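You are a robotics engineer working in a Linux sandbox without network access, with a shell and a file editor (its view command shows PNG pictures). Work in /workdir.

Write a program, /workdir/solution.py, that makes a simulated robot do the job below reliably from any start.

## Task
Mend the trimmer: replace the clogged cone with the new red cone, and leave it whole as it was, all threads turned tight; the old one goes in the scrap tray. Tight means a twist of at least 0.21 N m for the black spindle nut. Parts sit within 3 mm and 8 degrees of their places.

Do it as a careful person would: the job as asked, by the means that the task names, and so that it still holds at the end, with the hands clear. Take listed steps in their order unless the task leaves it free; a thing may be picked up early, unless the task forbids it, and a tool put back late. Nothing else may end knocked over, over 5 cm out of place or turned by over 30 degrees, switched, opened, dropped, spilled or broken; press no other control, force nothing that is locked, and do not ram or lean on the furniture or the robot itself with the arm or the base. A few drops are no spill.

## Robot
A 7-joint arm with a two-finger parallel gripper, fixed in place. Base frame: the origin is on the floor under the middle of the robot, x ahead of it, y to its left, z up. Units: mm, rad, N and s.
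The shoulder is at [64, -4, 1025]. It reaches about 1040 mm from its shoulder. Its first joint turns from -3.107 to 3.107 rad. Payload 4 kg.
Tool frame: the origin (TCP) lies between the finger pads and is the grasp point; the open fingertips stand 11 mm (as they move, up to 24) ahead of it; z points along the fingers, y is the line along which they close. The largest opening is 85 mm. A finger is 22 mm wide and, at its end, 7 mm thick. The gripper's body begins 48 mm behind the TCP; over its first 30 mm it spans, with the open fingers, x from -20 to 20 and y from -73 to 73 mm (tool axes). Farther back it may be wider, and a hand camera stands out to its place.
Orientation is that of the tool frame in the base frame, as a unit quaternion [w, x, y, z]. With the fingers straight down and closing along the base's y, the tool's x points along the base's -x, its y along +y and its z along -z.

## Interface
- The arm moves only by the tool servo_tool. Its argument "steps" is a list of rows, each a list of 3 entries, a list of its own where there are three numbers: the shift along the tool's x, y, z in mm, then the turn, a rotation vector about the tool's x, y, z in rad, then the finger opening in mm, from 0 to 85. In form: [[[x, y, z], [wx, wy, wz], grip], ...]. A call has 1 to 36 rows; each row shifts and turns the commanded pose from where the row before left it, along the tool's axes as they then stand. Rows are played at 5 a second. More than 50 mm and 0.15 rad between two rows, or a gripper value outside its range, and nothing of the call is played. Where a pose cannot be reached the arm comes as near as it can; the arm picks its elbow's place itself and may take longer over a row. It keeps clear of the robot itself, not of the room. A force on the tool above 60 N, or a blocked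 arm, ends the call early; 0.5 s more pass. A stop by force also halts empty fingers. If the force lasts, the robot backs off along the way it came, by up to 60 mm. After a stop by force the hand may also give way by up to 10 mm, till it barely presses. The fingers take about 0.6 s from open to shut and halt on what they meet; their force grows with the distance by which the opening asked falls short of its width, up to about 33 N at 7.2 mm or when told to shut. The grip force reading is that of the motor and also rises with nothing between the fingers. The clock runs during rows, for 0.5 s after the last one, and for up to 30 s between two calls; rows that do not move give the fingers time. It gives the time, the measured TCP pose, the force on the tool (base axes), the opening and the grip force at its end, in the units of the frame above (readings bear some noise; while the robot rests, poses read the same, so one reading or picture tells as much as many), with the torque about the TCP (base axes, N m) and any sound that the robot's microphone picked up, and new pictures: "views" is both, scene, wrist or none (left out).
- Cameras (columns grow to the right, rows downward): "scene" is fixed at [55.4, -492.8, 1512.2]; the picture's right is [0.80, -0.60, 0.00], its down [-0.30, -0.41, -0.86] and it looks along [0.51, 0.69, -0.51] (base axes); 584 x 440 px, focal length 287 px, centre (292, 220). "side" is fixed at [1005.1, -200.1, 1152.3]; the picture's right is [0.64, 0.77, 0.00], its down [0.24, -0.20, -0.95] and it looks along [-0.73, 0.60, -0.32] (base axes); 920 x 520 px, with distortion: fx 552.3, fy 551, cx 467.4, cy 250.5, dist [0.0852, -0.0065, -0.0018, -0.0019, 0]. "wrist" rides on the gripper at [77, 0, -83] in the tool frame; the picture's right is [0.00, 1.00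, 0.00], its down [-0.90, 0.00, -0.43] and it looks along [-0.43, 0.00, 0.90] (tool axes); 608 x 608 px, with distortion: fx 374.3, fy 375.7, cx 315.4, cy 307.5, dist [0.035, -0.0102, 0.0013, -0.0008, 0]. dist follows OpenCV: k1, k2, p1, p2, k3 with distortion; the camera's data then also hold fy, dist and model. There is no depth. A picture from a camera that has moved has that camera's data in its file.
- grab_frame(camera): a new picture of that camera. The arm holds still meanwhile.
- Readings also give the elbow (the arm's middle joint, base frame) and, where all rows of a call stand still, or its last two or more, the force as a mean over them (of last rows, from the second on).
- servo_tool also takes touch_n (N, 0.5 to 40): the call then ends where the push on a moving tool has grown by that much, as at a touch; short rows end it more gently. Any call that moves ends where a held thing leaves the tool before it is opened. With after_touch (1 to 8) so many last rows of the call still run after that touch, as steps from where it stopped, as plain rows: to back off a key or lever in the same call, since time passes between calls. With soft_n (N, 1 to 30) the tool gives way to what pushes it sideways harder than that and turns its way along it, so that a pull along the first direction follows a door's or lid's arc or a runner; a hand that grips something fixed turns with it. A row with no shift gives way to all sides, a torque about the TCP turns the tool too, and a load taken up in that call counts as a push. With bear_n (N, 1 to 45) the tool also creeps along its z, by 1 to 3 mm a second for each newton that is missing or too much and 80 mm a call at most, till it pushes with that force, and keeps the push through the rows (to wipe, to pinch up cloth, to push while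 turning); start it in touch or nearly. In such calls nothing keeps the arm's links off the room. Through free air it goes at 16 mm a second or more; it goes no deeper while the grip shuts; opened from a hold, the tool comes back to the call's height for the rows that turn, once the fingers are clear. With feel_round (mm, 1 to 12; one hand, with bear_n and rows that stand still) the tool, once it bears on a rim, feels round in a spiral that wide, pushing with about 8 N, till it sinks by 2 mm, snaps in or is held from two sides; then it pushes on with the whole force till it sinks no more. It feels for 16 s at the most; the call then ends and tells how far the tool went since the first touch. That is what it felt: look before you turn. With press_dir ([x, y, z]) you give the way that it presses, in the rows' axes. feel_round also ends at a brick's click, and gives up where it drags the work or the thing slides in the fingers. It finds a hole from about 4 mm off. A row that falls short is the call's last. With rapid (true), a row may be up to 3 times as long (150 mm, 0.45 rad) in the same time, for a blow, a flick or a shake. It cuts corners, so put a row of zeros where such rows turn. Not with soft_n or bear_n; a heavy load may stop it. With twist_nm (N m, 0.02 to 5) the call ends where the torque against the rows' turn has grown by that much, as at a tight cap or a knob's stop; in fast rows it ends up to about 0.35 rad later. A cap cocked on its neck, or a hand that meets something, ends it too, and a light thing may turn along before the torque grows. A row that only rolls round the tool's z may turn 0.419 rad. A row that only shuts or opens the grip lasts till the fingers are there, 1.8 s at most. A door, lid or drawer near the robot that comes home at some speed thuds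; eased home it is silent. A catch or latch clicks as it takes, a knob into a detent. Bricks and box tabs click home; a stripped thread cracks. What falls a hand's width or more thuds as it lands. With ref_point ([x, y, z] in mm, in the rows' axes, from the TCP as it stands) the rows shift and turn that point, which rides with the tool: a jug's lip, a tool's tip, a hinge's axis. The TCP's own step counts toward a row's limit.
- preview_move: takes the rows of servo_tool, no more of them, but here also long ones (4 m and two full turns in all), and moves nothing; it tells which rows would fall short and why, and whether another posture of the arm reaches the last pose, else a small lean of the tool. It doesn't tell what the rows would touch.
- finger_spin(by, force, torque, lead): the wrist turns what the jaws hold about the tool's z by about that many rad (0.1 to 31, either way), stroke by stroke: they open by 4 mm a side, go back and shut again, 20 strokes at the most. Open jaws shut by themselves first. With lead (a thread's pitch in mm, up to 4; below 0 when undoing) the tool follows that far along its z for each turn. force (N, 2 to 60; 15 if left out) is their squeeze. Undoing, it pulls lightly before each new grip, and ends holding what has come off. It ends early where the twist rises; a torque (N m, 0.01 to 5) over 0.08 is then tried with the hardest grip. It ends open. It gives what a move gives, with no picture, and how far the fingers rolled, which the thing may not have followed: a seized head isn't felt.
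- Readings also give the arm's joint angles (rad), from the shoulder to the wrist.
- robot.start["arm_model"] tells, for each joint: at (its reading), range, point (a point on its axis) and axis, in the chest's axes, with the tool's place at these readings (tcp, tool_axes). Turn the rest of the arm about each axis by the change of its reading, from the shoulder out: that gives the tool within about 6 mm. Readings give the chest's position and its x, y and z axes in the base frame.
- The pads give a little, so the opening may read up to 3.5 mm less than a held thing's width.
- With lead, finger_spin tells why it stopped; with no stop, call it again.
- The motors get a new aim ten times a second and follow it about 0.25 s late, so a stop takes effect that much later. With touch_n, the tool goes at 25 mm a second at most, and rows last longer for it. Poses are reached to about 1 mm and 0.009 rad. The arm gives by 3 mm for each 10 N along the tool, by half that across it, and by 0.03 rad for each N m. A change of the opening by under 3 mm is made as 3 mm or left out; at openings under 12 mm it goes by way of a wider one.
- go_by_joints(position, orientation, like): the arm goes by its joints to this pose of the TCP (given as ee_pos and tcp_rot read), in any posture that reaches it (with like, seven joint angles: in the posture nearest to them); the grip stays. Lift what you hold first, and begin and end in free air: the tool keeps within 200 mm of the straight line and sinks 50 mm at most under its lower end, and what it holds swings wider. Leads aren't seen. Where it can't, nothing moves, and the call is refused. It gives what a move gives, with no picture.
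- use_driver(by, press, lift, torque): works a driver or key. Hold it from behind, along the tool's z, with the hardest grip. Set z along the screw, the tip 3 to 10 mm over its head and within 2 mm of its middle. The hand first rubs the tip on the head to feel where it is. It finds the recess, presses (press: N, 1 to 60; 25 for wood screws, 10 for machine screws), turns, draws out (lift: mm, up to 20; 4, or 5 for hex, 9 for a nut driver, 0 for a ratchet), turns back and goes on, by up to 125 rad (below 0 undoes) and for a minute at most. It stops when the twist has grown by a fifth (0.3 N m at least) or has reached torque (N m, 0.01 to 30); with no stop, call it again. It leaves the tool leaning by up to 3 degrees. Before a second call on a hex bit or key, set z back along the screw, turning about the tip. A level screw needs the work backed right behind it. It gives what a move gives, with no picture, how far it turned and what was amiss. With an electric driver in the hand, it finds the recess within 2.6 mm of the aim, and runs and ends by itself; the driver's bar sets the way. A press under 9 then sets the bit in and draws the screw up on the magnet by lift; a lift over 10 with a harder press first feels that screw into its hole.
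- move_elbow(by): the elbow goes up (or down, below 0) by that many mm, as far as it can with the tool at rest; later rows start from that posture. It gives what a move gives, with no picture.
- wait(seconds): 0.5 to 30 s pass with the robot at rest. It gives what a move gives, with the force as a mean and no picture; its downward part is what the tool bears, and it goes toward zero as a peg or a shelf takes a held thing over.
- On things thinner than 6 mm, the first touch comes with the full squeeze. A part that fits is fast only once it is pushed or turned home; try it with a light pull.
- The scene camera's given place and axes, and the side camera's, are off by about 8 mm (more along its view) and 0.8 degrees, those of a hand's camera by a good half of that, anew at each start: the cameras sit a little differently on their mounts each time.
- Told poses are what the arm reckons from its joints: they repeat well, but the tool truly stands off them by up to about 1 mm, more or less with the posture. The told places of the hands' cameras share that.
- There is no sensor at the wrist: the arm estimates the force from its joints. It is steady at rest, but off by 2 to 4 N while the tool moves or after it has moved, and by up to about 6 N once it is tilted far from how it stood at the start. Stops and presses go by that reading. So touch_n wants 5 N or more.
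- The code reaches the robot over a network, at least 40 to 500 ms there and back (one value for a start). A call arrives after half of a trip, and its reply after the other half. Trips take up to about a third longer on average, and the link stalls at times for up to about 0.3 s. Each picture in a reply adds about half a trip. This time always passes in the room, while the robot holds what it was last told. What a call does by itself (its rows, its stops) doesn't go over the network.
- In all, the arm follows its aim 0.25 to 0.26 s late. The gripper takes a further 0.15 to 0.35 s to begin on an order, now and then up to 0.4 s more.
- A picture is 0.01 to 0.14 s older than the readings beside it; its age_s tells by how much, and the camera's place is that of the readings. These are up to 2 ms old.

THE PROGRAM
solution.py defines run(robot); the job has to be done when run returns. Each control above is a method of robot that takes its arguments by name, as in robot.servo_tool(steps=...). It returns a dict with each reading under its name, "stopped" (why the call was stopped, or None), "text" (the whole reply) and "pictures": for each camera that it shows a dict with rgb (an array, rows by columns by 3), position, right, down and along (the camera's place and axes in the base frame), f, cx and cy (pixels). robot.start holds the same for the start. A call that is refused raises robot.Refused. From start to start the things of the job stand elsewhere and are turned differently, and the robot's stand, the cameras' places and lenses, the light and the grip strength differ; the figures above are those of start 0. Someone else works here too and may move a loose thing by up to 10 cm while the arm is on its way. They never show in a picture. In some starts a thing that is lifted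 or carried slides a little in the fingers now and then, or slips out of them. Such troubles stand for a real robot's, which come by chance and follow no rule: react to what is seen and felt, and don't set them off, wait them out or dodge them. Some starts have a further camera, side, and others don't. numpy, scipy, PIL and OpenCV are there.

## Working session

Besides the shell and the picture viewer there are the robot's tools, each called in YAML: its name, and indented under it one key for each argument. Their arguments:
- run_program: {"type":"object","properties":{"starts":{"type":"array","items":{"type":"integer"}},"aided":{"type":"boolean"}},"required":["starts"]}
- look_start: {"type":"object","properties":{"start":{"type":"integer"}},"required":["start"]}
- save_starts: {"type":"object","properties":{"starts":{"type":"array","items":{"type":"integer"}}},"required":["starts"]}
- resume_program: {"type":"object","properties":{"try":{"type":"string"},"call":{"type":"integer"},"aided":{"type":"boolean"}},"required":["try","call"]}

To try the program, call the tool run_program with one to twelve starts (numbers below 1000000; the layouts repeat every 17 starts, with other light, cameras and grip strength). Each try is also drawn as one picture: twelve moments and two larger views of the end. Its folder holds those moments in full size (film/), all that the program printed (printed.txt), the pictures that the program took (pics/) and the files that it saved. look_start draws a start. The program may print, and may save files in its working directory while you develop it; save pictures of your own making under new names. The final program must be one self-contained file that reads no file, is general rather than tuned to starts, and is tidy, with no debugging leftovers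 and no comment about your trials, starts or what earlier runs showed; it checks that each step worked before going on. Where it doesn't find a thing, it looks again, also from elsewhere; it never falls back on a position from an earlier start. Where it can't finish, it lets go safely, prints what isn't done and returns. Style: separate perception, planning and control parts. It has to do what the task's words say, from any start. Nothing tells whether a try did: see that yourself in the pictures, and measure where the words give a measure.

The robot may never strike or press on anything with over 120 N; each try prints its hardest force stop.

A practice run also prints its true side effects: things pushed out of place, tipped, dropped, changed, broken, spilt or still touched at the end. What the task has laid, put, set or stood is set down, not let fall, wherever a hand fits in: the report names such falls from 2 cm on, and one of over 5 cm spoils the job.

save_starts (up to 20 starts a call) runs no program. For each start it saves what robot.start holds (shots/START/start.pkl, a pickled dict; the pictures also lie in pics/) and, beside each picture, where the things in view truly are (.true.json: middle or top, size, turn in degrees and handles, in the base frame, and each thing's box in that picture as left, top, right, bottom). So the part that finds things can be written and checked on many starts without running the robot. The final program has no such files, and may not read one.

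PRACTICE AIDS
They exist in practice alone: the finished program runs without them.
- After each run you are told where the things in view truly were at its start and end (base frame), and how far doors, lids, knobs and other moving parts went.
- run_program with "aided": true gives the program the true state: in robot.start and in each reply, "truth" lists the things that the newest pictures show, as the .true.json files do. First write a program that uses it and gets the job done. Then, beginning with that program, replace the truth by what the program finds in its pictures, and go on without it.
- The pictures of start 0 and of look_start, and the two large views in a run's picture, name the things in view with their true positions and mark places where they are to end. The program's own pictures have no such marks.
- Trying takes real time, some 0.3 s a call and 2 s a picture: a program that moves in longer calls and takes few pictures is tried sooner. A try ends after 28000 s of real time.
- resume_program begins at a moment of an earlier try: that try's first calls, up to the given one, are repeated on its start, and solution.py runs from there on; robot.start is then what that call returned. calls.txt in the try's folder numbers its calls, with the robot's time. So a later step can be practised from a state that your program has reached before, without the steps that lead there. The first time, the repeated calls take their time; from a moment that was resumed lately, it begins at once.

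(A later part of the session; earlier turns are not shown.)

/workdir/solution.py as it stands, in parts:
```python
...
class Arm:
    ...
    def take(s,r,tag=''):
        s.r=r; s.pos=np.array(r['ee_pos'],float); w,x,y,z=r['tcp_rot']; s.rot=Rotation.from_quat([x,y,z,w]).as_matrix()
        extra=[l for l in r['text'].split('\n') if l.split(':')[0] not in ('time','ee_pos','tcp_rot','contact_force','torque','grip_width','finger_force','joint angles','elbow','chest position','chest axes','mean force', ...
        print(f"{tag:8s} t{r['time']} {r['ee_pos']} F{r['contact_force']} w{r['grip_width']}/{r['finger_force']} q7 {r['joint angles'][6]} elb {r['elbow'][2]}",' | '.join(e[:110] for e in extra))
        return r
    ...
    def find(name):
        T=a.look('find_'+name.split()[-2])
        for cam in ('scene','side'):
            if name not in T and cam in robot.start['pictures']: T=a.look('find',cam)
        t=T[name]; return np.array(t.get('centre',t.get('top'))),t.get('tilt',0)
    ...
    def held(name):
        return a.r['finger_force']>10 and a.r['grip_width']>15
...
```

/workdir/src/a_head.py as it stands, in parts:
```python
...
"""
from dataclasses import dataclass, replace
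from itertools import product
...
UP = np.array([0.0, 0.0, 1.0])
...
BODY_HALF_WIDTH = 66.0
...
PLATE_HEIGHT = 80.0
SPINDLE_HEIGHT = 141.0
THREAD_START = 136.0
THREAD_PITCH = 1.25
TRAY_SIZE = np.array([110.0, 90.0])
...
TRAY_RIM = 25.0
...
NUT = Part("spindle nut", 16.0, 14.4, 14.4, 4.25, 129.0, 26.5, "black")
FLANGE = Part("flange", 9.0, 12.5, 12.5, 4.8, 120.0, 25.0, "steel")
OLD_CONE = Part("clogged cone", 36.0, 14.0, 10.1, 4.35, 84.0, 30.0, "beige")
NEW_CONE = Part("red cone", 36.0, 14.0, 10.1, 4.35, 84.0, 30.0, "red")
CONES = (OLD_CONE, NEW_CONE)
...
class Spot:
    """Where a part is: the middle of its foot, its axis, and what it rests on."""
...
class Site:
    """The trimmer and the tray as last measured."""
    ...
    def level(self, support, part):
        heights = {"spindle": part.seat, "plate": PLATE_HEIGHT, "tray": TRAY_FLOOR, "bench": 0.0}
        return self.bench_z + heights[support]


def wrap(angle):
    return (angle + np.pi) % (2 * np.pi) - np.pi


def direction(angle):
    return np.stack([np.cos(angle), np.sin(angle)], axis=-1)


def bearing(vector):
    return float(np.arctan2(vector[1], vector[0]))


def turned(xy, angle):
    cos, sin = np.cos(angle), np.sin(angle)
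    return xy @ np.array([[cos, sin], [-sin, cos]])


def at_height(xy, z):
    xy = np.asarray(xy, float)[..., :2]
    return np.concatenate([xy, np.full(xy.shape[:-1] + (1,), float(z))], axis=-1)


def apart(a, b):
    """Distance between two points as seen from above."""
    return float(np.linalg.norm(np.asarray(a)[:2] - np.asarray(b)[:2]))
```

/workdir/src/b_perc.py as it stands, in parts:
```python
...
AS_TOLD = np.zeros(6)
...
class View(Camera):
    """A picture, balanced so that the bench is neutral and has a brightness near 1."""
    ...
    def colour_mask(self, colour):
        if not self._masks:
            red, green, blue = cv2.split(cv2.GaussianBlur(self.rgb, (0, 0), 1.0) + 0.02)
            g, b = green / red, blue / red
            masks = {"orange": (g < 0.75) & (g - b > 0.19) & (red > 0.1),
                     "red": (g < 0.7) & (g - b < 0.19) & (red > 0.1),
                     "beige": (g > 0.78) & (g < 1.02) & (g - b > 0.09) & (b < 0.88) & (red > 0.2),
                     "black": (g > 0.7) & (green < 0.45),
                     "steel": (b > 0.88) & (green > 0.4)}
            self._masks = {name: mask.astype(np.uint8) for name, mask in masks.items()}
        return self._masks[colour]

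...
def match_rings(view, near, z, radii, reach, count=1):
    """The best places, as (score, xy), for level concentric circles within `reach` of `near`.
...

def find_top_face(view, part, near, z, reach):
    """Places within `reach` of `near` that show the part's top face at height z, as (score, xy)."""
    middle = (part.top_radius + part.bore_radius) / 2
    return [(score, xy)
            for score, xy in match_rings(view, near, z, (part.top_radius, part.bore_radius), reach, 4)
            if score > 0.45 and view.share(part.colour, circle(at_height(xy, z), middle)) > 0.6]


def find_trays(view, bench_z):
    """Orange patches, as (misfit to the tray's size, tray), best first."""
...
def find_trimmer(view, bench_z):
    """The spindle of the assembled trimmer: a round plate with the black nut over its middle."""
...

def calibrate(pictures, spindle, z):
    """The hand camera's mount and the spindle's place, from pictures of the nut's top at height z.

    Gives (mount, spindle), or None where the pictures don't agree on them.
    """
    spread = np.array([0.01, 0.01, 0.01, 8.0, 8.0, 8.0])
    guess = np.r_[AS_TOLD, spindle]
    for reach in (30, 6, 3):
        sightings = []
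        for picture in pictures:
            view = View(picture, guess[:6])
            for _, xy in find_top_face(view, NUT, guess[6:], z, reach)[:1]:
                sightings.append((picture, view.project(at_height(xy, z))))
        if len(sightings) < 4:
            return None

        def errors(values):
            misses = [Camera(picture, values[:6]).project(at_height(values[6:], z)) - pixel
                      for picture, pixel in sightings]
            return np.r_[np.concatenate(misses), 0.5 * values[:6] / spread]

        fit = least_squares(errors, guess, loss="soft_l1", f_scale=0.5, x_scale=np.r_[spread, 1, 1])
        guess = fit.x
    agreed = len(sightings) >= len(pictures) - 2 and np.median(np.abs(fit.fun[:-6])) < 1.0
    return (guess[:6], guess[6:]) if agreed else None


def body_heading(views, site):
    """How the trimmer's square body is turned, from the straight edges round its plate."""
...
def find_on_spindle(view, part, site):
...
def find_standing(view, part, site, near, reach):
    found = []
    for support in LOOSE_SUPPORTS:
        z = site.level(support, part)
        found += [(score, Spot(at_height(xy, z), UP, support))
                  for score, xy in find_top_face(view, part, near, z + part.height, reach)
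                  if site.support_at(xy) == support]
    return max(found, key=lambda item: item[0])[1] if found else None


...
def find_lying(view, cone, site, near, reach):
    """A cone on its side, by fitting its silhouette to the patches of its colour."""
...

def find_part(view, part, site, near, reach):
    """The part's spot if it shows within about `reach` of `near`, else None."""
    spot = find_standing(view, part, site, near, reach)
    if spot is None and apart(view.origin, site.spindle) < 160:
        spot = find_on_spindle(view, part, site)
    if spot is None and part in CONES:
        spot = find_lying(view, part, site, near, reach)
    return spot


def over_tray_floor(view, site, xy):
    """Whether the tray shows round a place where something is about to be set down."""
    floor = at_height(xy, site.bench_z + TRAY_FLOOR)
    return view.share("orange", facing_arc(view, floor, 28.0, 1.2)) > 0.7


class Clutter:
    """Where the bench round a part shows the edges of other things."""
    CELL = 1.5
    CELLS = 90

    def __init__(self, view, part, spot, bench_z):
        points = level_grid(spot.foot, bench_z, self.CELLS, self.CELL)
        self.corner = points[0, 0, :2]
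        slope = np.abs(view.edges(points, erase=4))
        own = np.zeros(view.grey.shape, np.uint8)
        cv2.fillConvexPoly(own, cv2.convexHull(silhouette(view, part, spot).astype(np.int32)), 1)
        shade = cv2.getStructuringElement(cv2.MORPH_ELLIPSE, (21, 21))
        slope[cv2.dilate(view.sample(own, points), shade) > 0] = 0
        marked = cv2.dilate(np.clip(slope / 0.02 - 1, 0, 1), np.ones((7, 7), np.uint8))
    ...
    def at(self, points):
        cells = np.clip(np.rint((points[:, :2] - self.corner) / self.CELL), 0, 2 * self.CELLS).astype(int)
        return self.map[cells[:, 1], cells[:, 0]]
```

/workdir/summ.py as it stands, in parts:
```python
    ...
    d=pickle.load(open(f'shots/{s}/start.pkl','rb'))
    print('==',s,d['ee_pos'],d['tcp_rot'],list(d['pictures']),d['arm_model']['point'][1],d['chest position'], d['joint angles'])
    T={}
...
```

```bash
cd /workdir; python - <<'EOF'
p=open('src/b_perc.py').read()
p=p.replace('''"black": (g > 0.7) & (green < 0.45),
                     "steel": (b > 0.88) & (green > 0.4)}''','''"black": (g > 0.7) & (green < 0.5),
                     "steel": (b > 0.88) & (green > 0.42)}''')
p=p.replace('''def find_top_face(view, part, near, z, reach):''','''def find_top_face(view, part, near, z, reach, least=0.45):''').replace("if score > 0.45 and view.share","if score > least and view.share")
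p=p.replace("find_top_face(view, part, near, z + part.height, reach)\n","find_top_face(view, part, near, z + part.height, reach, 0.55)\n")
a=p.index('def find_part('); b=p.index('def over_tray_floor')
p=p[:a]+'''def find_part(view, part, site, near, reach):
    """The part's spot if it shows within about `reach` of `near`, else None."""
    spot = None
    if 50 < apart(view.origin, site.spindle) < 160:
        spot = find_on_spindle(view, part, site)
    spot = spot or find_standing(view, part, site, near, reach)
    if spot is None and part in CONES:
        spot = find_lying(view, part, site, near, reach)
    return spot


def find_in_place(view, part, site, spot):
    """A loose part's spot measured from close by, or None if it isn't where it was."""
    if spot.upright:
        radii = (part.top_radius, part.bore_radius)
        matches = match_rings(view, spot.foot, spot.foot[2] + part.height, radii, 4.0)
        return next((replace(spot, foot=at_height(xy, spot.foot[2])) for score, xy in matches if score > 0.4), None)
    again = find_lying(view, part, site, spot.foot, 10.0)
    same = again and apart(again.foot, spot.foot) < 5 and again.axis @ spot.axis > 0.97
    return again if same else None


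def find_tray(view, site):
    """The tray, if all of it shows."""
    return next((tray for misfit, tray in find_trays(view, site.bench_z)
                 if misfit < 0.13 and apart(tray.centre, site.spindle) < 500), None)


'''+p[b:]
open('src/b_perc.py','w').write(p)
EOF
cat > src/c_plan.py <<'EOF'
# =============================================================================
# Planning
# =============================================================================

FINGERTIP = 24.0          # ahead of the TCP, with the fingers nearly shut
FINGER_HALF_WIDTH = 11.0
WRIST = 309.5             # behind the TCP
WRIST_REACH = (270.0, 728.0)
MAX_ROLL = 2.3
FULL_OPENING = 85.0
GRASP_OPENING = 46.0
TRAVEL_HEIGHT = 200.0     # of the TCP; a held part then clears the spindle
PARKING_RADIUS = 42.0
HEADINGS = np.linspace(-np.pi, np.pi, 72, endpoint=False)


@dataclass(frozen=True, eq=False)
class Pose:
    """A pose of the tool. The hand camera stands out towards `heading`; `lean` raises it."""
    position: np.ndarray
    heading: float
    lean: float = 0.0

    @property
    def axes(self):
        ahead = np.r_[direction(self.heading), 0.0]
        x = np.cos(self.lean) * ahead + np.sin(self.lean) * UP
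        z = np.sin(self.lean) * ahead - np.cos(self.lean) * UP
        return np.column_stack([x, np.cross(z, x), z])

    def shifted(self, shift):
        return replace(self, position=self.position + shift)

    def at_z(self, z):
        return replace(self, position=at_height(self.position, z))


def pose_with(offset, point, heading, lean):
    """The pose that brings `offset`, a point in the tool frame, to `point`."""
    pose = Pose(point, heading, lean)
    return pose.shifted(-pose.axes @ offset)


@dataclass(frozen=True, eq=False)
class Hold:
    """A part in the hand: the point that it rests on, in the tool frame, and the lean that rests it."""
    part: Part
    base: np.ndarray
    lean: float
    width: float


def outline_points(x_range, y_range, z):
    xs, ys = (np.linspace(low, high, int((high - low) / 8) + 2) for low, high in (x_range, y_range))
    return np.array([(x, y, z) for x, y in [*product(xs, y_range), *product(x_range, ys)]], float)


def finger_points():
    """The outside of the open fingers and their links, in the tool frame."""
    gap = GRASP_OPENING / 2
    slices = [(22, 11, 7), (10, 11, 9), (-2, 11, 12), (-14, 12, 17), (-24, 20, 30), (-36, 20, 36)]
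    finger = np.vstack([outline_points((-x, x), (gap, gap + y), z) for z, x, y in slices])
    return np.vstack([finger, finger * [1, -1, 1]])


def body_points():
    """The outside of the gripper's body, the wrist and the hand camera, in the tool frame."""
    slices = [(-48, 20, 66), (-63, 20, 70), (-78, 38, 70), (-100, 40, 45)]
    slices += [(z, 48, 48) for z in range(-125, -320, -25)]
    camera = [outline_points((50, 104), (-26, 26), z) for z in (-64, -85, -106)]
    return np.vstack([outline_points((-x, x), (-y, y), z) for z, x, y in slices] + camera)


FINGERS, BODY = finger_points(), body_points()


class Planner:
    """Chooses poses that the arm reaches and that keep the hand clear of what is known."""

    def __init__(self, shoulder, site):
        self.shoulder = shoulder
        self.site = site
        self.spots = {}

    def azimuth(self, point):
        return bearing(np.asarray(point)[:2] - self.shoulder[:2])

    def roll(self, pose):
        return wrap(pose.heading - self.azimuth(pose.position))

    def reaches(self, pose):
        span = np.linalg.norm(pose.position - WRIST * pose.axes[:, 2] - self.shoulder)
        return WRIST_REACH[0] < span < WRIST_REACH[1]

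    def above(self, pose):
        return pose.at_z(self.site.bench_z + TRAVEL_HEIGHT)

    def lookout(self, xy, roll, height=TRAVEL_HEIGHT):
        """An upright pose over a place, drawn in towards the robot where that is out of reach."""
        z = self.site.bench_z + height
        farthest = np.sqrt(WRIST_REACH[1] ** 2 - (z + WRIST - self.shoulder[2]) ** 2) - 3
        radius = np.clip(apart(xy, self.shoulder), 300.0, farthest)
        azimuth = self.azimuth(xy)
        return Pose(at_height(self.shoulder[:2] + radius * direction(azimuth), z), azimuth + roll)

    def search_route(self, near, roll):
        """Lookouts as (pose, place to search, reach): over `near`, then all round the trimmer."""
        roll = np.clip(roll, -1.6, 1.6)
        for turn in (roll, -1.6 if roll > 0 else 1.6):
            yield self.lookout(near, turn), near, 140.0
        ring = self.site.spindle + 190 * direction(self.site.heading + np.arange(8) * np.pi / 4)
        places = [self.site.spindle, *ring]
        for turn in (0.0, 1.6):
            for xy in sorted(places, key=lambda xy: apart(xy, near)):
                yield self.lookout(xy, turn, TRAVEL_HEIGHT + 60), xy, 260.0

    def clearances(self, points, part):
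        """How far these points keep from the bench, the trimmer, the tray and each other part."""
        site = self.site
        xy, height = points[:, :2], points[:, 2] - site.bench_z
        solids = [(-np.inf, 0.0),
                  (np.abs(turned(xy - site.spindle, -site.heading)).max(axis=1) - BODY_HALF_WIDTH, PLATE_HEIGHT),
                  (np.linalg.norm(xy - site.spindle, axis=1) - 4, SPINDLE_HEIGHT)]
        if site.tray:
            walls = (np.abs(turned(xy - site.tray.centre, -site.tray.heading)) - TRAY_SIZE / 2).max(axis=1)
            solids.append((np.abs(walls + 2) - 2, TRAY_RIM))
        for other, spot in self.spots.items():
            if other is not part:
                middle = spot.foot + spot.axis * other.height / 2
                radius = other.foot_radius if spot.upright else 0.6 * other.height
                solids.append((np.linalg.norm(xy - middle[:2], axis=1) - radius,
                               middle[2] + other.height / 2 - site.bench_z))
        return np.array([np.maximum(aside, height - top).min() for aside, top in solids])

    def cost(self, pose, part, floor, clutter):
        if abs(self.roll(pose)) > MAX_ROLL or not (self.reaches(pose) and self.reaches(self.above(pose))):
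            return np.inf
        fingers, body = (pose.position + points @ pose.axes.T for points in (FINGERS, BODY))
        fingers[:, 2] = np.maximum(fingers[:, 2], floor + 12)    # they are meant to come near the floor
        hand = np.vstack([fingers, body])
        clearances = self.clearances(hand, part)
        if clearances.min() < 2:
            return np.inf
        cost = np.sum(np.maximum(20 - clearances, 0) ** 2) / 20 + 25 * abs(pose.lean) + 0.5 * abs(self.roll(pose))
        low = hand[hand[:, 2] < self.site.bench_z + 65]
        if clutter and len(low):
            cost += 15 * clutter.at(low).max() + 30 * clutter.at(low).mean()
        return cost

    def best(self, poses, part, floor, clutter=None):
        """The cheapest of these poses, or None if none will do."""
        cost, pose = min(((self.cost(pose, part, floor, clutter), pose) for pose in poses),
                         key=lambda item: item[0])
        return pose if np.isfinite(cost) else None

    def grasp_standing(self, part, spot, clutter):
        """Straight down where the arm reaches that far, else leaning outwards."""
        depth = FINGERTIP / 2
        poses = []
        for lean in (0.0, 0.15, 0.3, 0.45, 0.6):
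            height = part.grip - FINGERTIP + depth * np.cos(lean) + FINGER_HALF_WIDTH * np.sin(lean)
            poses += [pose_with(depth * UP, spot.foot + height * UP, heading, lean) for heading in HEADINGS]
        return self.best(poses, part, spot.foot[2], clutter)

    def placing(self, hold, point):
        poses = [pose_with(hold.base, point, heading, hold.lean) for heading in HEADINGS]
        return self.best(poses, hold.part, point[2])

    def parking_places(self, part):
        """Free places on the trimmer's plate, those to the arm's left and right first."""
        sideways = self.azimuth(self.site.spindle) + np.pi / 2
        places = self.site.spindle + PARKING_RADIUS * direction(sideways + np.pi / 4 * np.array([4, 0, 2, 1, 3, 5, 7, 6]))
        others = [spot.foot for other, spot in self.spots.items() if other is not part and spot.support == "plate"]
        return [at_height(xy, self.site.level("plate", part))
                for xy in places if all(apart(xy, foot) > 50 for foot in others)]


EOF
cat > src/d_ctrl.py <<'EOF'
# =============================================================================
# Control
# =============================================================================

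ATTEMPTS = 7
TIGHT_TORQUE = 0.35       # N m; well over what the job asks and well under what strips the thread
SLIDE = 22.0              # how far a part may have slid down in the fingers
SEATED = 2.5


class Mishap(Exception):
    """A step went wrong in a way that another attempt can mend."""


class Failure(Exception):
    """The job can't be finished."""


class Arm:
    """The robot's controls in terms of poses. Rows count from the commanded pose, `aim`."""

    def __init__(self, robot):
        self.robot = robot
        self.opening = FULL_OPENING
        self.read(robot.start, new_aim=True)

    def read(self, reply, new_aim=False):
        w, x, y, z = reply["tcp_rot"]
        self.axes = Rotation.from_quat([x, y, z, w]).as_matrix()
        self.position = np.array(reply["ee_pos"], float)
        self.roll = reply["joint angles"][6]
        self.width = reply["grip_width"]
        self.squeeze = reply["finger_force"]
        self.stopped = reply.get("stopped")
        if new_aim or self.stopped:
            self.aim, self.aim_axes = self.position, self.axes

    @property
    def pose(self):
        """The commanded pose."""
        x_axis = self.aim_axes[:, 0]
        return Pose(self.aim, bearing(x_axis), float(np.arcsin(x_axis[2])))

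    def move(self, goal, swing=0.0, step=40.0, touch=None):
        """Go straight to a pose, `step` mm a row; true if nothing stopped the move.

        `swing` is how far the arm turns about its base on the way. It decides which
        way round the tool turns, so that the last joint stays within its range.
        """
        start = self.pose
        turn = wrap(goal.heading - start.heading)
        if abs(turn) > 0.05:
            turn = wrap(self.roll + turn - swing) - self.roll + swing
        shift, tip = goal.position - start.position, goal.lean - start.lean
        skew = Rotation.from_matrix(start.axes.T @ self.aim_axes).as_rotvec()
        count = int(max(np.linalg.norm(shift) / step, (np.hypot(turn, tip) + np.linalg.norm(skew)) / 0.14)) + 1
        rows, axes = [], self.aim_axes
        for share in np.arange(1, count + 1) / count:
            following = (Pose(goal.position, start.heading + share * turn, start.lean + share * tip).axes
                         @ Rotation.from_rotvec((1 - share) * skew).as_matrix())
            rows.append([(axes.T @ shift / count).tolist(),
                         Rotation.from_matrix(axes.T @ following).as_rotvec().tolist(), self.opening])
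            axes = following
        options = {"touch_n": touch} if touch else {}
        for first in range(0, count, 36):
            self.read(self.robot.servo_tool(steps=rows[first:first + 36], **options))
            if self.stopped:
                return False
        miss = self.position - goal.position
        if np.linalg.norm(miss) > 3:
            self.aim, self.aim_axes = self.position, self.axes
            return False
        # Leaning on the readings keeps the reckoned aim from drifting.
        drift = Rotation.from_matrix(axes.T @ self.axes).as_rotvec()
        self.aim = goal.position + 0.4 * miss
        self.aim_axes = axes @ Rotation.from_rotvec(0.4 * drift).as_matrix()
        return True

    def take_posture(self, pose, azimuth):
        """Go to a pose with the elbow up, where the arm can."""
        x, y, z, w = Rotation.from_matrix(pose.axes).as_quat().tolist()
        like = [azimuth, 0.5, 0.0, 1.1, 0.0, 1.5, float(wrap(pose.heading - azimuth))]
        with suppress(self.robot.Refused):
            self.read(self.robot.go_by_joints(position=pose.position.tolist(), orientation=[w, x, y, z], like=like),
                      new_aim=True)

    def set_opening(self, opening):
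        if opening != self.opening:
            self.opening = opening
            self.read(self.robot.servo_tool(steps=[[[0, 0, 0], [0, 0, 0], opening]]))

    def feel_for_hole(self):
        still = [[[0, 0, 0], [0, 0, 0], self.opening]] * 5
        down = (-self.axes.T @ UP).tolist()
        self.read(self.robot.servo_tool(steps=still, bear_n=8, feel_round=4, press_dir=down), new_aim=True)

    def spin(self, turns, **options):
        """Turn the nut between the fingers, following its thread; negative turns undo it."""
        self.read(self.robot.finger_spin(by=2 * np.pi * turns, force=30, lead=float(np.sign(turns)) * THREAD_PITCH,
                                         **options), new_aim=True)
        self.opening = 0.0 if self.squeeze > 10 else float(self.width)

    def grips(self, part):
        return self.squeeze > 10 and 2 * part.top_radius - 4 < self.width < 2 * part.foot_radius + 3

    def picture(self, camera="wrist"):
        return self.robot.grab_frame(camera=camera)["pictures"][camera]


class Job:
    def __init__(self, robot):
        self.robot = robot
        self.arm = Arm(robot)
        joints = robot.start["arm_model"]["point"]
        shoulder = np.asarray(robot.start["chest position"], float) + [joints[0][0], joints[0][1], joints[1][2]]
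        self.site = Site(spindle=None)
        self.planner = Planner(shoulder, self.site)
        self.mount = AS_TOLD
        self.last_seen = {}
        self.hold = None
        self.tight = False

    # ---- Moving and looking --------------------------------------------------

    def look(self):
        return View(self.arm.picture(), self.mount)

    def try_move(self, pose, **options):
        swing = wrap(self.planner.azimuth(pose.position) - self.planner.azimuth(self.arm.aim))
        arrived = self.arm.move(pose, swing, **options)
        if self.hold and not self.arm.grips(self.hold.part):
            raise Mishap(f"the {self.hold.part.name} slipped out of the fingers")
        return arrived

    def move(self, pose, **options):
        if not (self.try_move(pose, **options) or self.try_move(pose, **options)):
            raise Mishap("the hand didn't get where it was going")

    def rise(self):
        pose = self.arm.pose
        if pose.position[2] < self.site.bench_z + TRAVEL_HEIGHT - 3:
            self.try_move(self.planner.above(pose), step=25)

    def search(self, near, find):
        """Look over `near`, then elsewhere, till `find(view, place, reach)` gives something."""
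        self.arm.set_opening(FULL_OPENING)
        for pose, place, reach in self.planner.search_route(near, self.arm.roll):
            self.move(pose)
            view = self.look()
            found = find(view, place, reach)
            if found is not None:
                return found, view
        return None, None

    def locate(self, part):
        """The part's spot, and a view of it from above."""
        for _ in range(3):
            near = self.last_seen[part]
            spot, view = self.search(near, lambda view, place, reach: find_part(view, part, self.site, place, reach))
            if spot is None:
                raise Failure(f"the {part.name} is nowhere in sight")
            self.planner.spots[part], self.last_seen[part] = spot, spot.foot[:2]
            if apart(spot.foot, near) < 25:
                break
        return spot, view

    def locate_tray(self):
        near = self.site.tray.centre if self.site.tray else self.site.spindle
        self.site.tray, _ = self.search(near, lambda view, place, reach: find_tray(view, self.site))
        if self.site.tray is None:
            raise Failure("the scrap tray is nowhere in sight")

    # ---- Measuring the site --------------------------------------------------

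    def places_to_start(self):
        """Where the first pictures suggest the trimmer or the tray beside it, then the bench at large."""
        views = [View(picture) for picture in self.robot.start["pictures"].values()]
        trays = sorted((item for view in views for item in find_trays(view, self.site.bench_z)),
                       key=lambda item: item[0])
        places = [tray.centre for misfit, tray in trays
                  if misfit < 1.0 and 250 < apart(tray.centre, self.planner.shoulder) < 950]
        return places[:3] + list(self.planner.shoulder[:2] + 450 * direction(np.array([0.0, 0.6, -0.6])))

    def set_out(self):
        """Find the trimmer, and measure it, the hand camera and what lies round about."""
        places = self.places_to_start()
        first = self.planner.lookout(places[0], 0.0, 340.0)
        self.arm.take_posture(first, self.planner.azimuth(first.position))
        for place, roll in product(places, (0.0, 1.6, -1.6)):
            self.move(self.planner.lookout(place, roll, 340.0))
            pictures = [self.arm.picture()]
            spindle = find_trimmer(View(pictures[0]), self.site.bench_z)
            if spindle is not None:
                self.move(self.planner.lookout(spindle, 1.6, 300.0))
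                pictures.append(self.arm.picture())
                spindle = find_trimmer(View(pictures[1]), self.site.bench_z)
            if spindle is not None and self.measure_trimmer(spindle, pictures):
                return
        raise Failure("the trimmer is nowhere in sight")

    def measure_trimmer(self, spindle, overviews):
        site, planner, arm = self.site, self.planner, self.arm
        nut_top = NUT.seat + NUT.height
        inwards = spindle - 70 * direction(planner.azimuth(spindle))
        pictures = []
        for roll in (2.2, 0.75, -0.75, -2.2):
            for xy, height in ((inwards, TRAVEL_HEIGHT + 50), (spindle, TRAVEL_HEIGHT)):
                self.move(planner.lookout(xy, roll, height))
                pictures.append(arm.picture())
        fit = calibrate(pictures, spindle, site.bench_z + nut_top)
        if fit is None:
            return False

        # The shut fingertips feel the height of the nut's top, which pictures alone leave open.
        touching = Pose(at_height(fit[1], site.bench_z + nut_top + FINGERTIP), planner.azimuth(spindle) - np.pi / 2)
        self.move(planner.above(touching))
        arm.set_opening(0.0)
        self.move(touching.shifted(10 * UP), touch=8)
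        site.bench_z += self.lower(touching, step=1.0, beyond=10.0)
        self.move(arm.pose.shifted(6 * UP))
        arm.set_opening(GRASP_OPENING)
        pictures.append(arm.picture())
        self.rise()
        fit = calibrate(pictures, fit[1], site.bench_z + nut_top)
        if fit is None:
            return False
        self.mount, site.spindle = fit

        views = [View(picture, self.mount) for picture in overviews + pictures[:-1]]
        site.heading = body_heading(views, site)
        site.tray = next(filter(None, (find_tray(view, site) for view in views)), None)
        for part in (NUT, FLANGE, OLD_CONE):
            planner.spots[part] = Spot(at_height(site.spindle, site.level("spindle", part)), UP, "spindle")
            self.last_seen[part] = site.spindle
        spares = (find_standing(view, NEW_CONE, site, site.spindle, 380.0) for view in views[::2])
        spare = next(filter(None, spares), None)
        self.last_seen[NEW_CONE] = spare.foot[:2] if spare else site.spindle
        return True

    # ---- Picking -------------------------------------------------------------

    def confirm(self, part, spot):
        spot = find_in_place(self.look(), part, self.site, spot)
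        if spot is None:
            raise Mishap(f"the {part.name} isn't where it was")
        return spot

    def pick(self, part, spot, view):
        if part is NUT and spot.support == "spindle":
            return self.unscrew(spot)
        loose = spot.support != "spindle"
        clutter = Clutter(view, part, spot, self.site.bench_z) if spot.support in ("bench", "tray") else None
        grasp = self.planner.grasp_standing(part, spot, clutter) if spot.upright else None
        if grasp is None:
            raise Failure(f"the hand can't get at the {part.name}")
        self.move(self.planner.above(grasp))
        self.arm.set_opening(GRASP_OPENING)
        if loose:
            self.move(grasp.shifted((part.height + 8) * UP), touch=8)
            before, spot = spot, self.confirm(part, spot)
            grasp = grasp.shifted(spot.foot - before.foot)
        if not self.try_move(grasp, touch=6):
            raise Mishap(f"the fingers met something on their way to the {part.name}")
        if loose:
            spot = self.confirm(part, spot)
        base = self.arm.axes.T @ (spot.foot - self.arm.position)
        self.arm.set_opening(0.0)
        if not self.arm.grips(part):
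            raise Mishap(f"the fingers missed the {part.name}")
        self.take(part, base * [1, 0, 1], grasp.lean)    # closing has centred it between the fingers

    def unscrew(self, spot):
        grasp = Pose(spot.foot + NUT.grip * UP, self.planner.azimuth(spot.foot) - np.pi / 2)
        self.move(self.planner.above(grasp))
        self.arm.set_opening(GRASP_OPENING)
        self.move(grasp, touch=8)
        self.tight = False
        for _ in range(6):
            self.arm.spin(-2, **({"torque": 1.0} if self.arm.stopped else {}))
            if self.arm.stopped and self.arm.grips(NUT):
                return self.take(NUT, NUT.grip * UP, 0.0)
        raise Mishap("the nut didn't come off its thread")

    def take(self, part, base, lean):
        self.hold = Hold(part, base, lean, self.arm.width)
        del self.planner.spots[part]
        self.rise()

    # ---- Placing -------------------------------------------------------------

    def lower(self, pose, step=2.0, beyond=5.0):
        """Go down till something bears the hand; gives the height over `pose` at which it did."""
        before = np.inf
        for _ in range(4):
            if self.try_move(self.arm.pose.at_z(pose.position[2] - beyond), step=step, touch=6):
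                raise Mishap("the hand met nothing where it should have")
            gap = self.arm.position[2] - pose.position[2]
            if gap < SEATED or abs(gap - before) < 1.5:
                break
            before = gap    # a touch this high counts only if it comes again
            self.try_move(self.arm.pose.shifted(3 * UP))
        return gap

    def release(self):
        self.last_seen[self.hold.part] = self.arm.position[:2]
        self.hold = None
        self.arm.set_opening(GRASP_OPENING)
        self.rise()

    def set_down(self, point, check=lambda: True):
        pose = self.planner.placing(self.hold, point)
        if pose is None:
            raise Mishap(f"the hand can't set the {self.hold.part.name} down there")
        self.move(self.planner.above(pose))
        self.move(pose.shifted((SLIDE + 6) * UP), touch=8)
        if not check():
            raise Mishap(f"the place for the {self.hold.part.name} isn't as it was")
        if self.lower(pose) > SLIDE:
            raise Mishap(f"the {self.hold.part.name} came down on something")
        self.release()

    def park(self):
        places = [point for point in self.planner.parking_places(self.hold.part)
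                  if self.planner.placing(self.hold, point)]
        if not places:
            raise Failure(f"there is no room on the plate for the {self.hold.part.name}")
        self.set_down(places[0])

    def scrap(self):
        self.move(self.planner.lookout(self.site.tray.centre, np.clip(self.arm.roll, -1.6, 1.6)))
        self.site.tray = find_tray(self.look(), self.site) or self.site.tray
        centre = self.site.tray.centre
        self.set_down(at_height(centre, self.site.level("tray", self.hold.part)),
                      check=lambda: over_tray_floor(self.look(), self.site, centre))

    def fit(self):
        """Thread the held part onto the spindle, down to where it rests."""
        part, site = self.hold.part, self.site
        rest = at_height(site.spindle, site.bench_z + (THREAD_START if part is NUT else part.seat))
        if part is NUT:
            pose = pose_with(self.hold.base, rest, self.planner.azimuth(rest) + np.pi / 2, self.hold.lean)
        else:
            pose = self.planner.placing(self.hold, rest)
        if pose is None:
            raise Mishap(f"the hand can't bring the {part.name} over the spindle")
        self.move(self.planner.above(pose))
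        self.move(pose.shifted((site.bench_z + SPINDLE_HEIGHT + SLIDE - rest[2]) * UP))
        gap = self.lower(pose)
        for _ in range(4):
            if gap < SEATED:
                break
            self.arm.feel_for_hole()
            before, gap = gap, self.arm.position[2] - pose.position[2]
            if before - gap < 1 and gap < SLIDE:
                break
        if gap > SLIDE:
            raise Mishap(f"the {part.name} didn't go onto the spindle")
        if part is NUT:
            self.tighten()
        else:
            self.release()

    def tighten(self):
        self.hold, self.last_seen[NUT] = None, self.site.spindle
        lowest = self.site.level("spindle", NUT) + NUT.grip - 2
        while self.arm.position[2] > lowest:
            self.arm.spin(2, torque=TIGHT_TORQUE)
            if self.arm.stopped:
                break
        self.tight = "torque" in (self.arm.stopped or "")
        self.arm.set_opening(GRASP_OPENING)
        self.rise()

    # ---- The job -------------------------------------------------------------

    def recover(self):
        """After a mishap: up into free air, with the part if it is still held."""
        if self.hold and not self.arm.grips(self.hold.part):
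            self.last_seen[self.hold.part] = self.arm.position[:2]
            self.hold = None
        if not self.hold and self.arm.width > 16:
            self.arm.set_opening(GRASP_OPENING)
        self.rise()

    def bring(self, part, arrived, place):
        """Look, pick and place till the part is seen at a spot that `arrived` accepts."""
        for _ in range(ATTEMPTS):
            try:
                if self.hold is None:
                    spot, view = self.locate(part)
                    if arrived(spot):
                        return
                    self.pick(part, spot, view)
                place()
            except Mishap as mishap:
                print(f"Trying again: {mishap}.")
                with suppress(Mishap):
                    self.recover()
        raise Failure(f"the {part.name} couldn't be brought to its place")

    def take_off(self, part):
        self.bring(part, lambda spot: spot.support != "spindle", self.park)

    def throw_out(self, part):
        self.locate_tray()
        self.bring(part, lambda spot: spot.support == "tray", self.scrap)

    def put_on(self, part):
        def arrived(spot):
            seated = spot.support == "spindle" and spot.foot[2] < self.site.level("spindle", part) + SEATED
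            return seated and (self.tight or part is not NUT)

        self.bring(part, arrived, self.fit)

    def stand_clear(self):
        """Set down what is still held, and leave the open hand in free air."""
        with suppress(Mishap, Failure):
            self.recover()
            if self.hold:
                self.park()
        if self.hold is None:
            self.arm.set_opening(FULL_OPENING)
            self.try_move(self.planner.lookout(self.arm.position, self.arm.roll, TRAVEL_HEIGHT + 60))


def run(robot):
    job = Job(robot)
    steps = [("find the trimmer", job.set_out),
             ("find the red cone", partial(job.locate, NEW_CONE)),
             ("take off the nut", partial(job.take_off, NUT)),
             ("take off the flange", partial(job.take_off, FLANGE)),
             ("put the clogged cone in the scrap tray", partial(job.throw_out, OLD_CONE)),
             ("put on the red cone", partial(job.put_on, NEW_CONE)),
             ("put on the flange", partial(job.put_on, FLANGE)),
             ("screw the nut on tight", partial(job.put_on, NUT))]
    for index, (_, step) in enumerate(steps):
        try:
            step()
        except (Mishap, Failure, robot.Refused) as trouble:
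            print(f"Stopped: {trouble}. Not done: {'; '.join(name for name, _ in steps[index:])}.")
            break
    else:
        print("Done: the red cone is fitted, the nut is tight and the clogged cone is in the tray.")
    job.stand_clear()
EOF
sed -i 's/^from dataclasses import dataclass, replace/from contextlib import suppress\nfrom dataclasses import dataclass, replace\nfrom functools import partial/' src/a_head.py
cat > dev/tail.py <<'EOF'


# ---- dev logging ----
import pickle, traceback, time as _time
_log=open('log.txt','w'); _p=print
def print(*a): _p(*a,file=_log,flush=True)
class _Proxy:
    def __init__(s,r): s.r=r; s.start=r.start; s.Refused=r.Refused; s.n=0; s.job=None
    def __getattr__(s,name):
        f=getattr(s.r,name)
        def call(**k):
            try: r=f(**k)
            except s.r.Refused as e: print('REFUSED',name,e); raise
            s.n+=1
            if name=='grab_frame':
                T={}
                for t in r.get('truth',[]):
                    if 'centre' in t or t['name'] not in T: T[t['name']]=t
                s.T=T
                print(f'{s.n:3d} LOOK',*[f"{n.split()[-2]} {T[n]['centre']} t{T[n]['tilt']};" for n in ('black spindle nut','steel flange','clogged cone','red cone') if n in T])
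            else:
                x=[l for l in r['text'].split('\n') if l.split(':')[0] not in ('time','ee_pos','tcp_rot','contact_force','torque','grip_width','finger_force','joint angles','elbow','chest position','chest axes','mean force',"joints allow a turn about the tool's z of") and not l.startswith('truth')]
                o={a:b for a,b in k.items() if a in('touch_n','bear_n','by')}
                print(f"{s.n:3d} {name[:5]} {len(k.get('steps',[]))}{o or ''} t{r['time']} {r['ee_pos']} F{r['contact_force']} w{r['grip_width']}/{r['finger_force']} q7 {r['joint angles'][6]:.2f} e{r['elbow'][2]:.0f}",' | '.join(e[:100] for e in x))
            return r
        return call
def _wrap(name,show):
    f=globals()[name]
    def g(*a,**k):
        r=f(*a,**k); print('    ',name,show(a,r)); return r
    globals()[name]=g
_sp=lambda r: None if r is None else (r.support,r.foot.round(1).tolist(),r.axis.round(2).tolist() if not r.upright else '')
_wrap('find_part',lambda a,r:(a[1].name,_sp(r)))
_wrap('find_in_place',lambda a,r:(a[1].name,_sp(r),[round(m[0],2) for m in match_rings(a[0],a[3].foot,a[3].foot[2]+a[1].height,(a[1].top_radius,a[1].bore_radius),4.)]))
_wrap('find_trimmer',lambda a,r:r if r is None else r.round(1))
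_wrap('calibrate',lambda a,r:r and (r[0].round(4).tolist(),r[1].round(2).tolist(),round(a[2],2)))
_wrap('over_tray_floor',lambda a,r:r)
_take=Job.take
def _t(s,part,base,lean): print('     HOLD',part.name,np.round(base,1),round(lean,2),s.arm.width); return _take(s,part,base,lean)
Job.take=_t
_run=run
def run(robot):
    try: _run(_Proxy(robot))
    except Exception: print(traceback.format_exc()); raise
EOF
cat > build.sh <<'EOF'
#!/bin/sh
cd /workdir; cat src/a_head.py src/b_perc.py src/c_plan.py src/d_ctrl.py > solution.py
[ "$1" = dev ] && cat dev/tail.py >> solution.py
[ -n "$2" ] && cat dev/$2 >> solution.py
python -c "import ast;ast.parse(open('solution.py').read())" && wc -l solution.py
EOF
chmod +x build.sh; ./build.sh dev; python - <<'EOF'
import pickle,sys
sys.path.insert(0,'/workdir/dev')
exec(''.join(open(f'/workdir/src/{n}.py').read() for n in ('a_head','b_perc','c_plan','d_ctrl')))
import json,glob
class R: pass
for s in range(17):
    r=R(); r.start=pickle.load(open(f'/workdir/shots/{s}/start.pkl','rb'))
    T=[t for f in glob.glob(f'/workdir/shots/{s}/pics/*.true.json') for t in json.load(open(f))['things'] if t['name']=='scrap tray'][0]; c=np.array(T.get('centre',T.get('top'))[:2])
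    o=[]
    for drop in (None,'side'):
        r.start['pictures'].pop(drop,None); j=Job(r); P=j.places_to_start(); o.append([int(apart(p,c)) for p in P[:-3]])
    print(s,j.planner.shoulder,o)
EOF
```

```text
1147 solution.py
0 [ 5.9900e+01 -2.0000e-01  1.0248e+03] [[3, 20, 6], [3, 20]]
1 [5.9900e+01 1.0000e-01 1.0247e+03] [[27, 10, 36], [27, 10]]
2 [  60.1    0.  1024.7] [[7, 4, 13], [4, 13]]
3 [6.0100e+01 2.0000e-01 1.0249e+03] [[24, 5, 18], [24, 5]]
4 [6.0000e+01 1.0000e-01 1.0247e+03] [[11, 14, 8], [11, 14]]
5 [5.9900e+01 1.0000e-01 1.0249e+03] [[1, 16, 5], [1, 16]]
6 [ 6.0100e+01 -1.0000e-01  1.0247e+03] [[2, 3, 9], [2, 3]]
7 [  60.     0.  1024.8] [[9, 5, 8], [9, 5]]
8 [ 6.0100e+01 -1.0000e-01  1.0248e+03] [[11, 8, 6], [11, 8]]
9 [6.000e+01 1.000e-01 1.025e+03] [[6, 9, 7], [9, 7]]
10 [  60.     0.  1024.7] [[8, 18, 38], [18, 38]]
11 [6.010e+01 1.000e-01 1.025e+03] [[5, 17, 11], [5, 11]]
12 [ 5.9900e+01 -2.0000e-01  1.0248e+03] [[25, 9, 12], [25, 9]]
13 [6.0000e+01 3.0000e-01 1.0247e+03] [[2, 12, 24], [2, 12]]
14 [6.0200e+01 1.0000e-01 1.0249e+03] [[14, 15, 4], [15, 4]]
15 [ 6.0000e+01 -1.0000e-01  1.0248e+03] [[9, 12, 19], [9, 12]]
16 [  59.9    0.  1024.8] [[10, 6, 4], [10, 6]]
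```

run_program:
  starts: [34,44,50]
  aided: true

```text
start 34: the program ran to its end; ended at 697 s after 161 calls; force stops 0; side effects: none; picture: runs/011_start34/film.png
truly, at the start (base frame, mm): red cone middle [409.0, 604.0, 758.0], turned -16.0 degrees; steel flange middle [505.0, 364.0, 864.0], turned -45.0 degrees; black spindle nut middle [505.0, 364.0, 877.0], turned -45.0 degrees; clogged cone middle [505.0, 364.0, 842.0], turned -45.0 degrees; scrap tray top [629.0, 219.0, 744.0], turned -45.0 degrees; arch trimmer middle [505.0, 364.0, 811.0], turned -45.0 degrees; scrap tray middle [629.0, 219.0, 752.0], turned -45.0 degrees
truly, at the end (base frame, mm): red cone middle [506.0, 364.0, 842.0], turned -90.0 degrees; steel flange middle [505.0, 364.0, 864.0], turned 145.0 degrees; black spindle nut middle [505.0, 364.0, 877.0], turned -46.0 degrees; clogged cone middle [629.0, 220.0, 762.0], turned 39.0 degrees; scrap tray top [629.0, 219.0, 744.0], turned -45.0 degrees; arch trimmer middle [505.0, 364.0, 811.0], turned -45.0 degrees; cast brush middle [629.0, 446.0, 748.0], turned -37.0 degrees; dial middle [509.0, 594.0, 788.0], turned to 0.0 degrees (shut 0.0, open 355.0); scrap tray middle [629.0, 219.0, 752.0], turned -45.0 degrees; kitchen timer middle [509.0, 594.0, 757.0], turned -45.0 degrees; bath time dial middle [748.0, 614.0, 775.0], turned to 0.0 degrees (shut 0.0, open 270.0); bath go key middle [783.0, 588.0, 775.0], slid to -0.0 (shut 0.0, open 2.0); curing time dial middle [539.0, 751.0, 825.0], turned to 0.0 degrees (shut 0.0, open 270.0); kitchen scale tare button middle [834.0, 233.0, 759.0], slid to -0.0 (shut 0.0, open 2.0); kitchen scale middle [855.0, 333.0, 749.0], turned -45.0 degrees; bath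 lid middle [785.0, 672.0, 880.0], turned -45.0 degrees
truly, parts that move: kitchen scale tare button slides from 0 (shut) to 2 (open) mm: -0 at the start, -0 to -0 on the way, -0 at the end; dial turns from 0 (shut) to 355 (open) degrees: 0 at the start, 0 to 0 on the way, 0 at the end; bath time dial turns from 0 (shut) to 270 (open) degrees: 0 at the start, 0 to 0 on the way, 0 at the end; curing time dial turns from 0 (shut) to 270 (open) degrees: 0 at the start, 0 to 0 on the way, 0 at the end; bath go key slides from 0 (shut) to 2 (open) mm: -0 at the start, -0 to -0 on the way, -0 at the end; top blue cabinet drawer slides from 0 (shut) to 315 (open) mm: 0 at the start, 0 to 0 on the way, 0 at the end; start key slides from 0 (shut) to 2 (open) mm: -0 at the start, -0 to -0 on the way, -0 at the end; curing box door turns from 0 (shut) to 115 (open) degrees: 0 at the start, 0 to 0 on the way, 0 at the end
solution.py:475: RuntimeWarning: overflow encountered in divide
  marked = cv2.dilate(np.clip(slope / 0.02 - 1, 0, 1), np.ones((7, 7), np.uint8))

start 44: the program ran to its end; ended at 631 s after 153 calls; force stops 0; side effects: none; picture: runs/011_start44/film.png
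truly, at the start (base frame, mm): red cone middle [502.0, 435.0, 758.0], turned -179.0 degrees; steel flange middle [576.0, 364.0, 864.0], turned -45.0 degrees; black spindle nut middle [576.0, 364.0, 877.0], turned -45.0 degrees; clogged cone middle [576.0, 364.0, 842.0], turned -45.0 degrees; scrap tray top [700.0, 219.0, 744.0], turned -45.0 degrees
truly, at the end (base frame, mm): red cone middle [576.0, 364.0, 842.0], turned 161.0 degrees; steel flange middle [576.0, 365.0, 864.0], turned -42.0 degrees; black spindle nut middle [576.0, 364.0, 877.0], turned -50.0 degrees; clogged cone middle [700.0, 216.0, 762.0], turned -118.0 degrees; scrap tray top [700.0, 219.0, 744.0], turned -45.0 degrees; arch trimmer middle [576.0, 364.0, 811.0], turned -45.0 degrees; cast brush middle [700.0, 446.0, 748.0], turned -37.0 degrees; dial middle [580.0, 594.0, 788.0], turned to 0.0 degrees (shut 0.0, open 355.0); scrap tray middle [700.0, 219.0, 752.0], turned -45.0 degrees; kitchen timer middle [580.0, 594.0, 757.0], turned -45.0 degrees; bath time dial middle [819.0, 614.0, 775.0], turned to 0.0 degrees (shut 0.0, open 270.0); bath go key middle [854.0, 588.0, 775.0], slid to -0.0 (shut 0.0, open 2.0); curing time dial middle [609.0, 751.0, 825.0], turned to 0.0 degrees (shut 0.0, open 270.0); kitchen scale tare button middle [904.0, 233.0, 759.0], slid to -0.0 (shut 0.0, open 2.0); kitchen scale middle [926.0, 333.0, 749.0], turned -45.0 degrees; bath lid middle [855.0, 672.0, 880.0], turned -45.0 degrees
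truly, parts that move: kitchen scale tare button slides from 0 (shut) to 2 (open) mm: -0 at the start, -0 to -0 on the way, -0 at the end; dial turns from 0 (shut) to 355 (open) degrees: 0 at the start, 0 to 0 on the way, 0 at the end; bath time dial turns from 0 (shut) to 270 (open) degrees: 0 at the start, 0 to 0 on the way, 0 at the end; bath go key slides from 0 (shut) to 2 (open) mm: -0 at the start, -0 to -0 on the way, -0 at the end; curing time dial turns from 0 (shut) to 270 (open) degrees: 0 at the start, 0 to 0 on the way, 0 at the end; top blue cabinet drawer slides from 0 (shut) to 315 (open) mm: 0 at the start, 0 to 0 on the way, 0 at the end; start key slides from 0 (shut) to 2 (open) mm: -0 at the start, -0 to -0 on the way, -0 at the end; curing box door turns from 0 (shut) to 115 (open) degrees: 0 at the start, 0 to 0 on the way, 0 at the end
solution.py:475: RuntimeWarning: overflow encountered in divide
  marked = cv2.dilate(np.clip(slope / 0.02 - 1, 0, 1), np.ones((7, 7), np.uint8))

start 50: the program ran to its end; ended at 714 s after 164 calls; force stops 0; side effects: none; picture: runs/011_start50/film.png
truly, at the start (base frame, mm): red cone middle [374.0, 685.0, 758.0], turned -152.0 degrees; steel flange middle [541.0, 470.0, 864.0], turned -45.0 degrees; black spindle nut middle [541.0, 470.0, 877.0], turned -45.0 degrees; clogged cone middle [541.0, 470.0, 842.0], turned -45.0 degrees; scrap tray top [665.0, 326.0, 744.0], turned -45.0 degrees
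truly, at the end (base frame, mm): red cone middle [540.0, 470.0, 842.0], turned 107.0 degrees; steel flange middle [541.0, 470.0, 864.0], turned -33.0 degrees; black spindle nut middle [541.0, 470.0, 877.0], turned -50.0 degrees; clogged cone middle [664.0, 329.0, 762.0], turned 34.0 degrees; scrap tray top [665.0, 326.0, 744.0], turned -45.0 degrees; arch trimmer middle [541.0, 470.0, 811.0], turned -45.0 degrees; cast brush middle [664.0, 552.0, 748.0], turned -37.0 degrees; dial middle [544.0, 700.0, 788.0], turned to 0.0 degrees (shut 0.0, open 355.0); scrap tray middle [665.0, 326.0, 752.0], turned -45.0 degrees; kitchen timer middle [544.0, 700.0, 757.0], turned -45.0 degrees; bath time dial middle [783.0, 720.0, 775.0], turned to 0.0 degrees (shut 0.0, open 270.0); bath go key middle [818.0, 695.0, 775.0], slid to -0.0 (shut 0.0, open 2.0); curing time dial middle [574.0, 857.0, 825.0], turned to 0.0 degrees (shut 0.0, open 270.0); kitchen scale tare button middle [869.0, 339.0, 759.0], slid to -0.0 (shut 0.0, open 2.0); kitchen scale middle [891.0, 439.0, 749.0], turned -45.0 degrees; bath lid middle [820.0, 778.0, 880.0], turned -45.0 degrees
truly, parts that move: kitchen scale tare button slides from 0 (shut) to 2 (open) mm: -0 at the start, -0 to -0 on the way, -0 at the end; dial turns from 0 (shut) to 355 (open) degrees: 0 at the start, 0 to 0 on the way, 0 at the end; bath time dial turns from 0 (shut) to 270 (open) degrees: 0 at the start, 0 to 0 on the way, 0 at the end; bath go key slides from 0 (shut) to 2 (open) mm: -0 at the start, -0 to -0 on the way, -0 at the end; curing time dial turns from 0 (shut) to 270 (open) degrees: 0 at the start, 0 to 0 on the way, 0 at the end; top blue cabinet drawer slides from 0 (shut) to 315 (open) mm: 0 at the start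, 0 to 0 on the way, 0 at the end; curing box door turns from 0 (shut) to 115 (open) degrees: 0 at the start, 0 to 0 on the way, 0 at the end; start key slides from 0 (shut) to 2 (open) mm: -0 at the start, -0 to -0 on the way, -0 at the end
solution.py:475: RuntimeWarning: overflow encountered in divide
  marked = cv2.dilate(np.clip(slope / 0.02 - 1, 0, 1), np.ones((7, 7), np.uint8))
```

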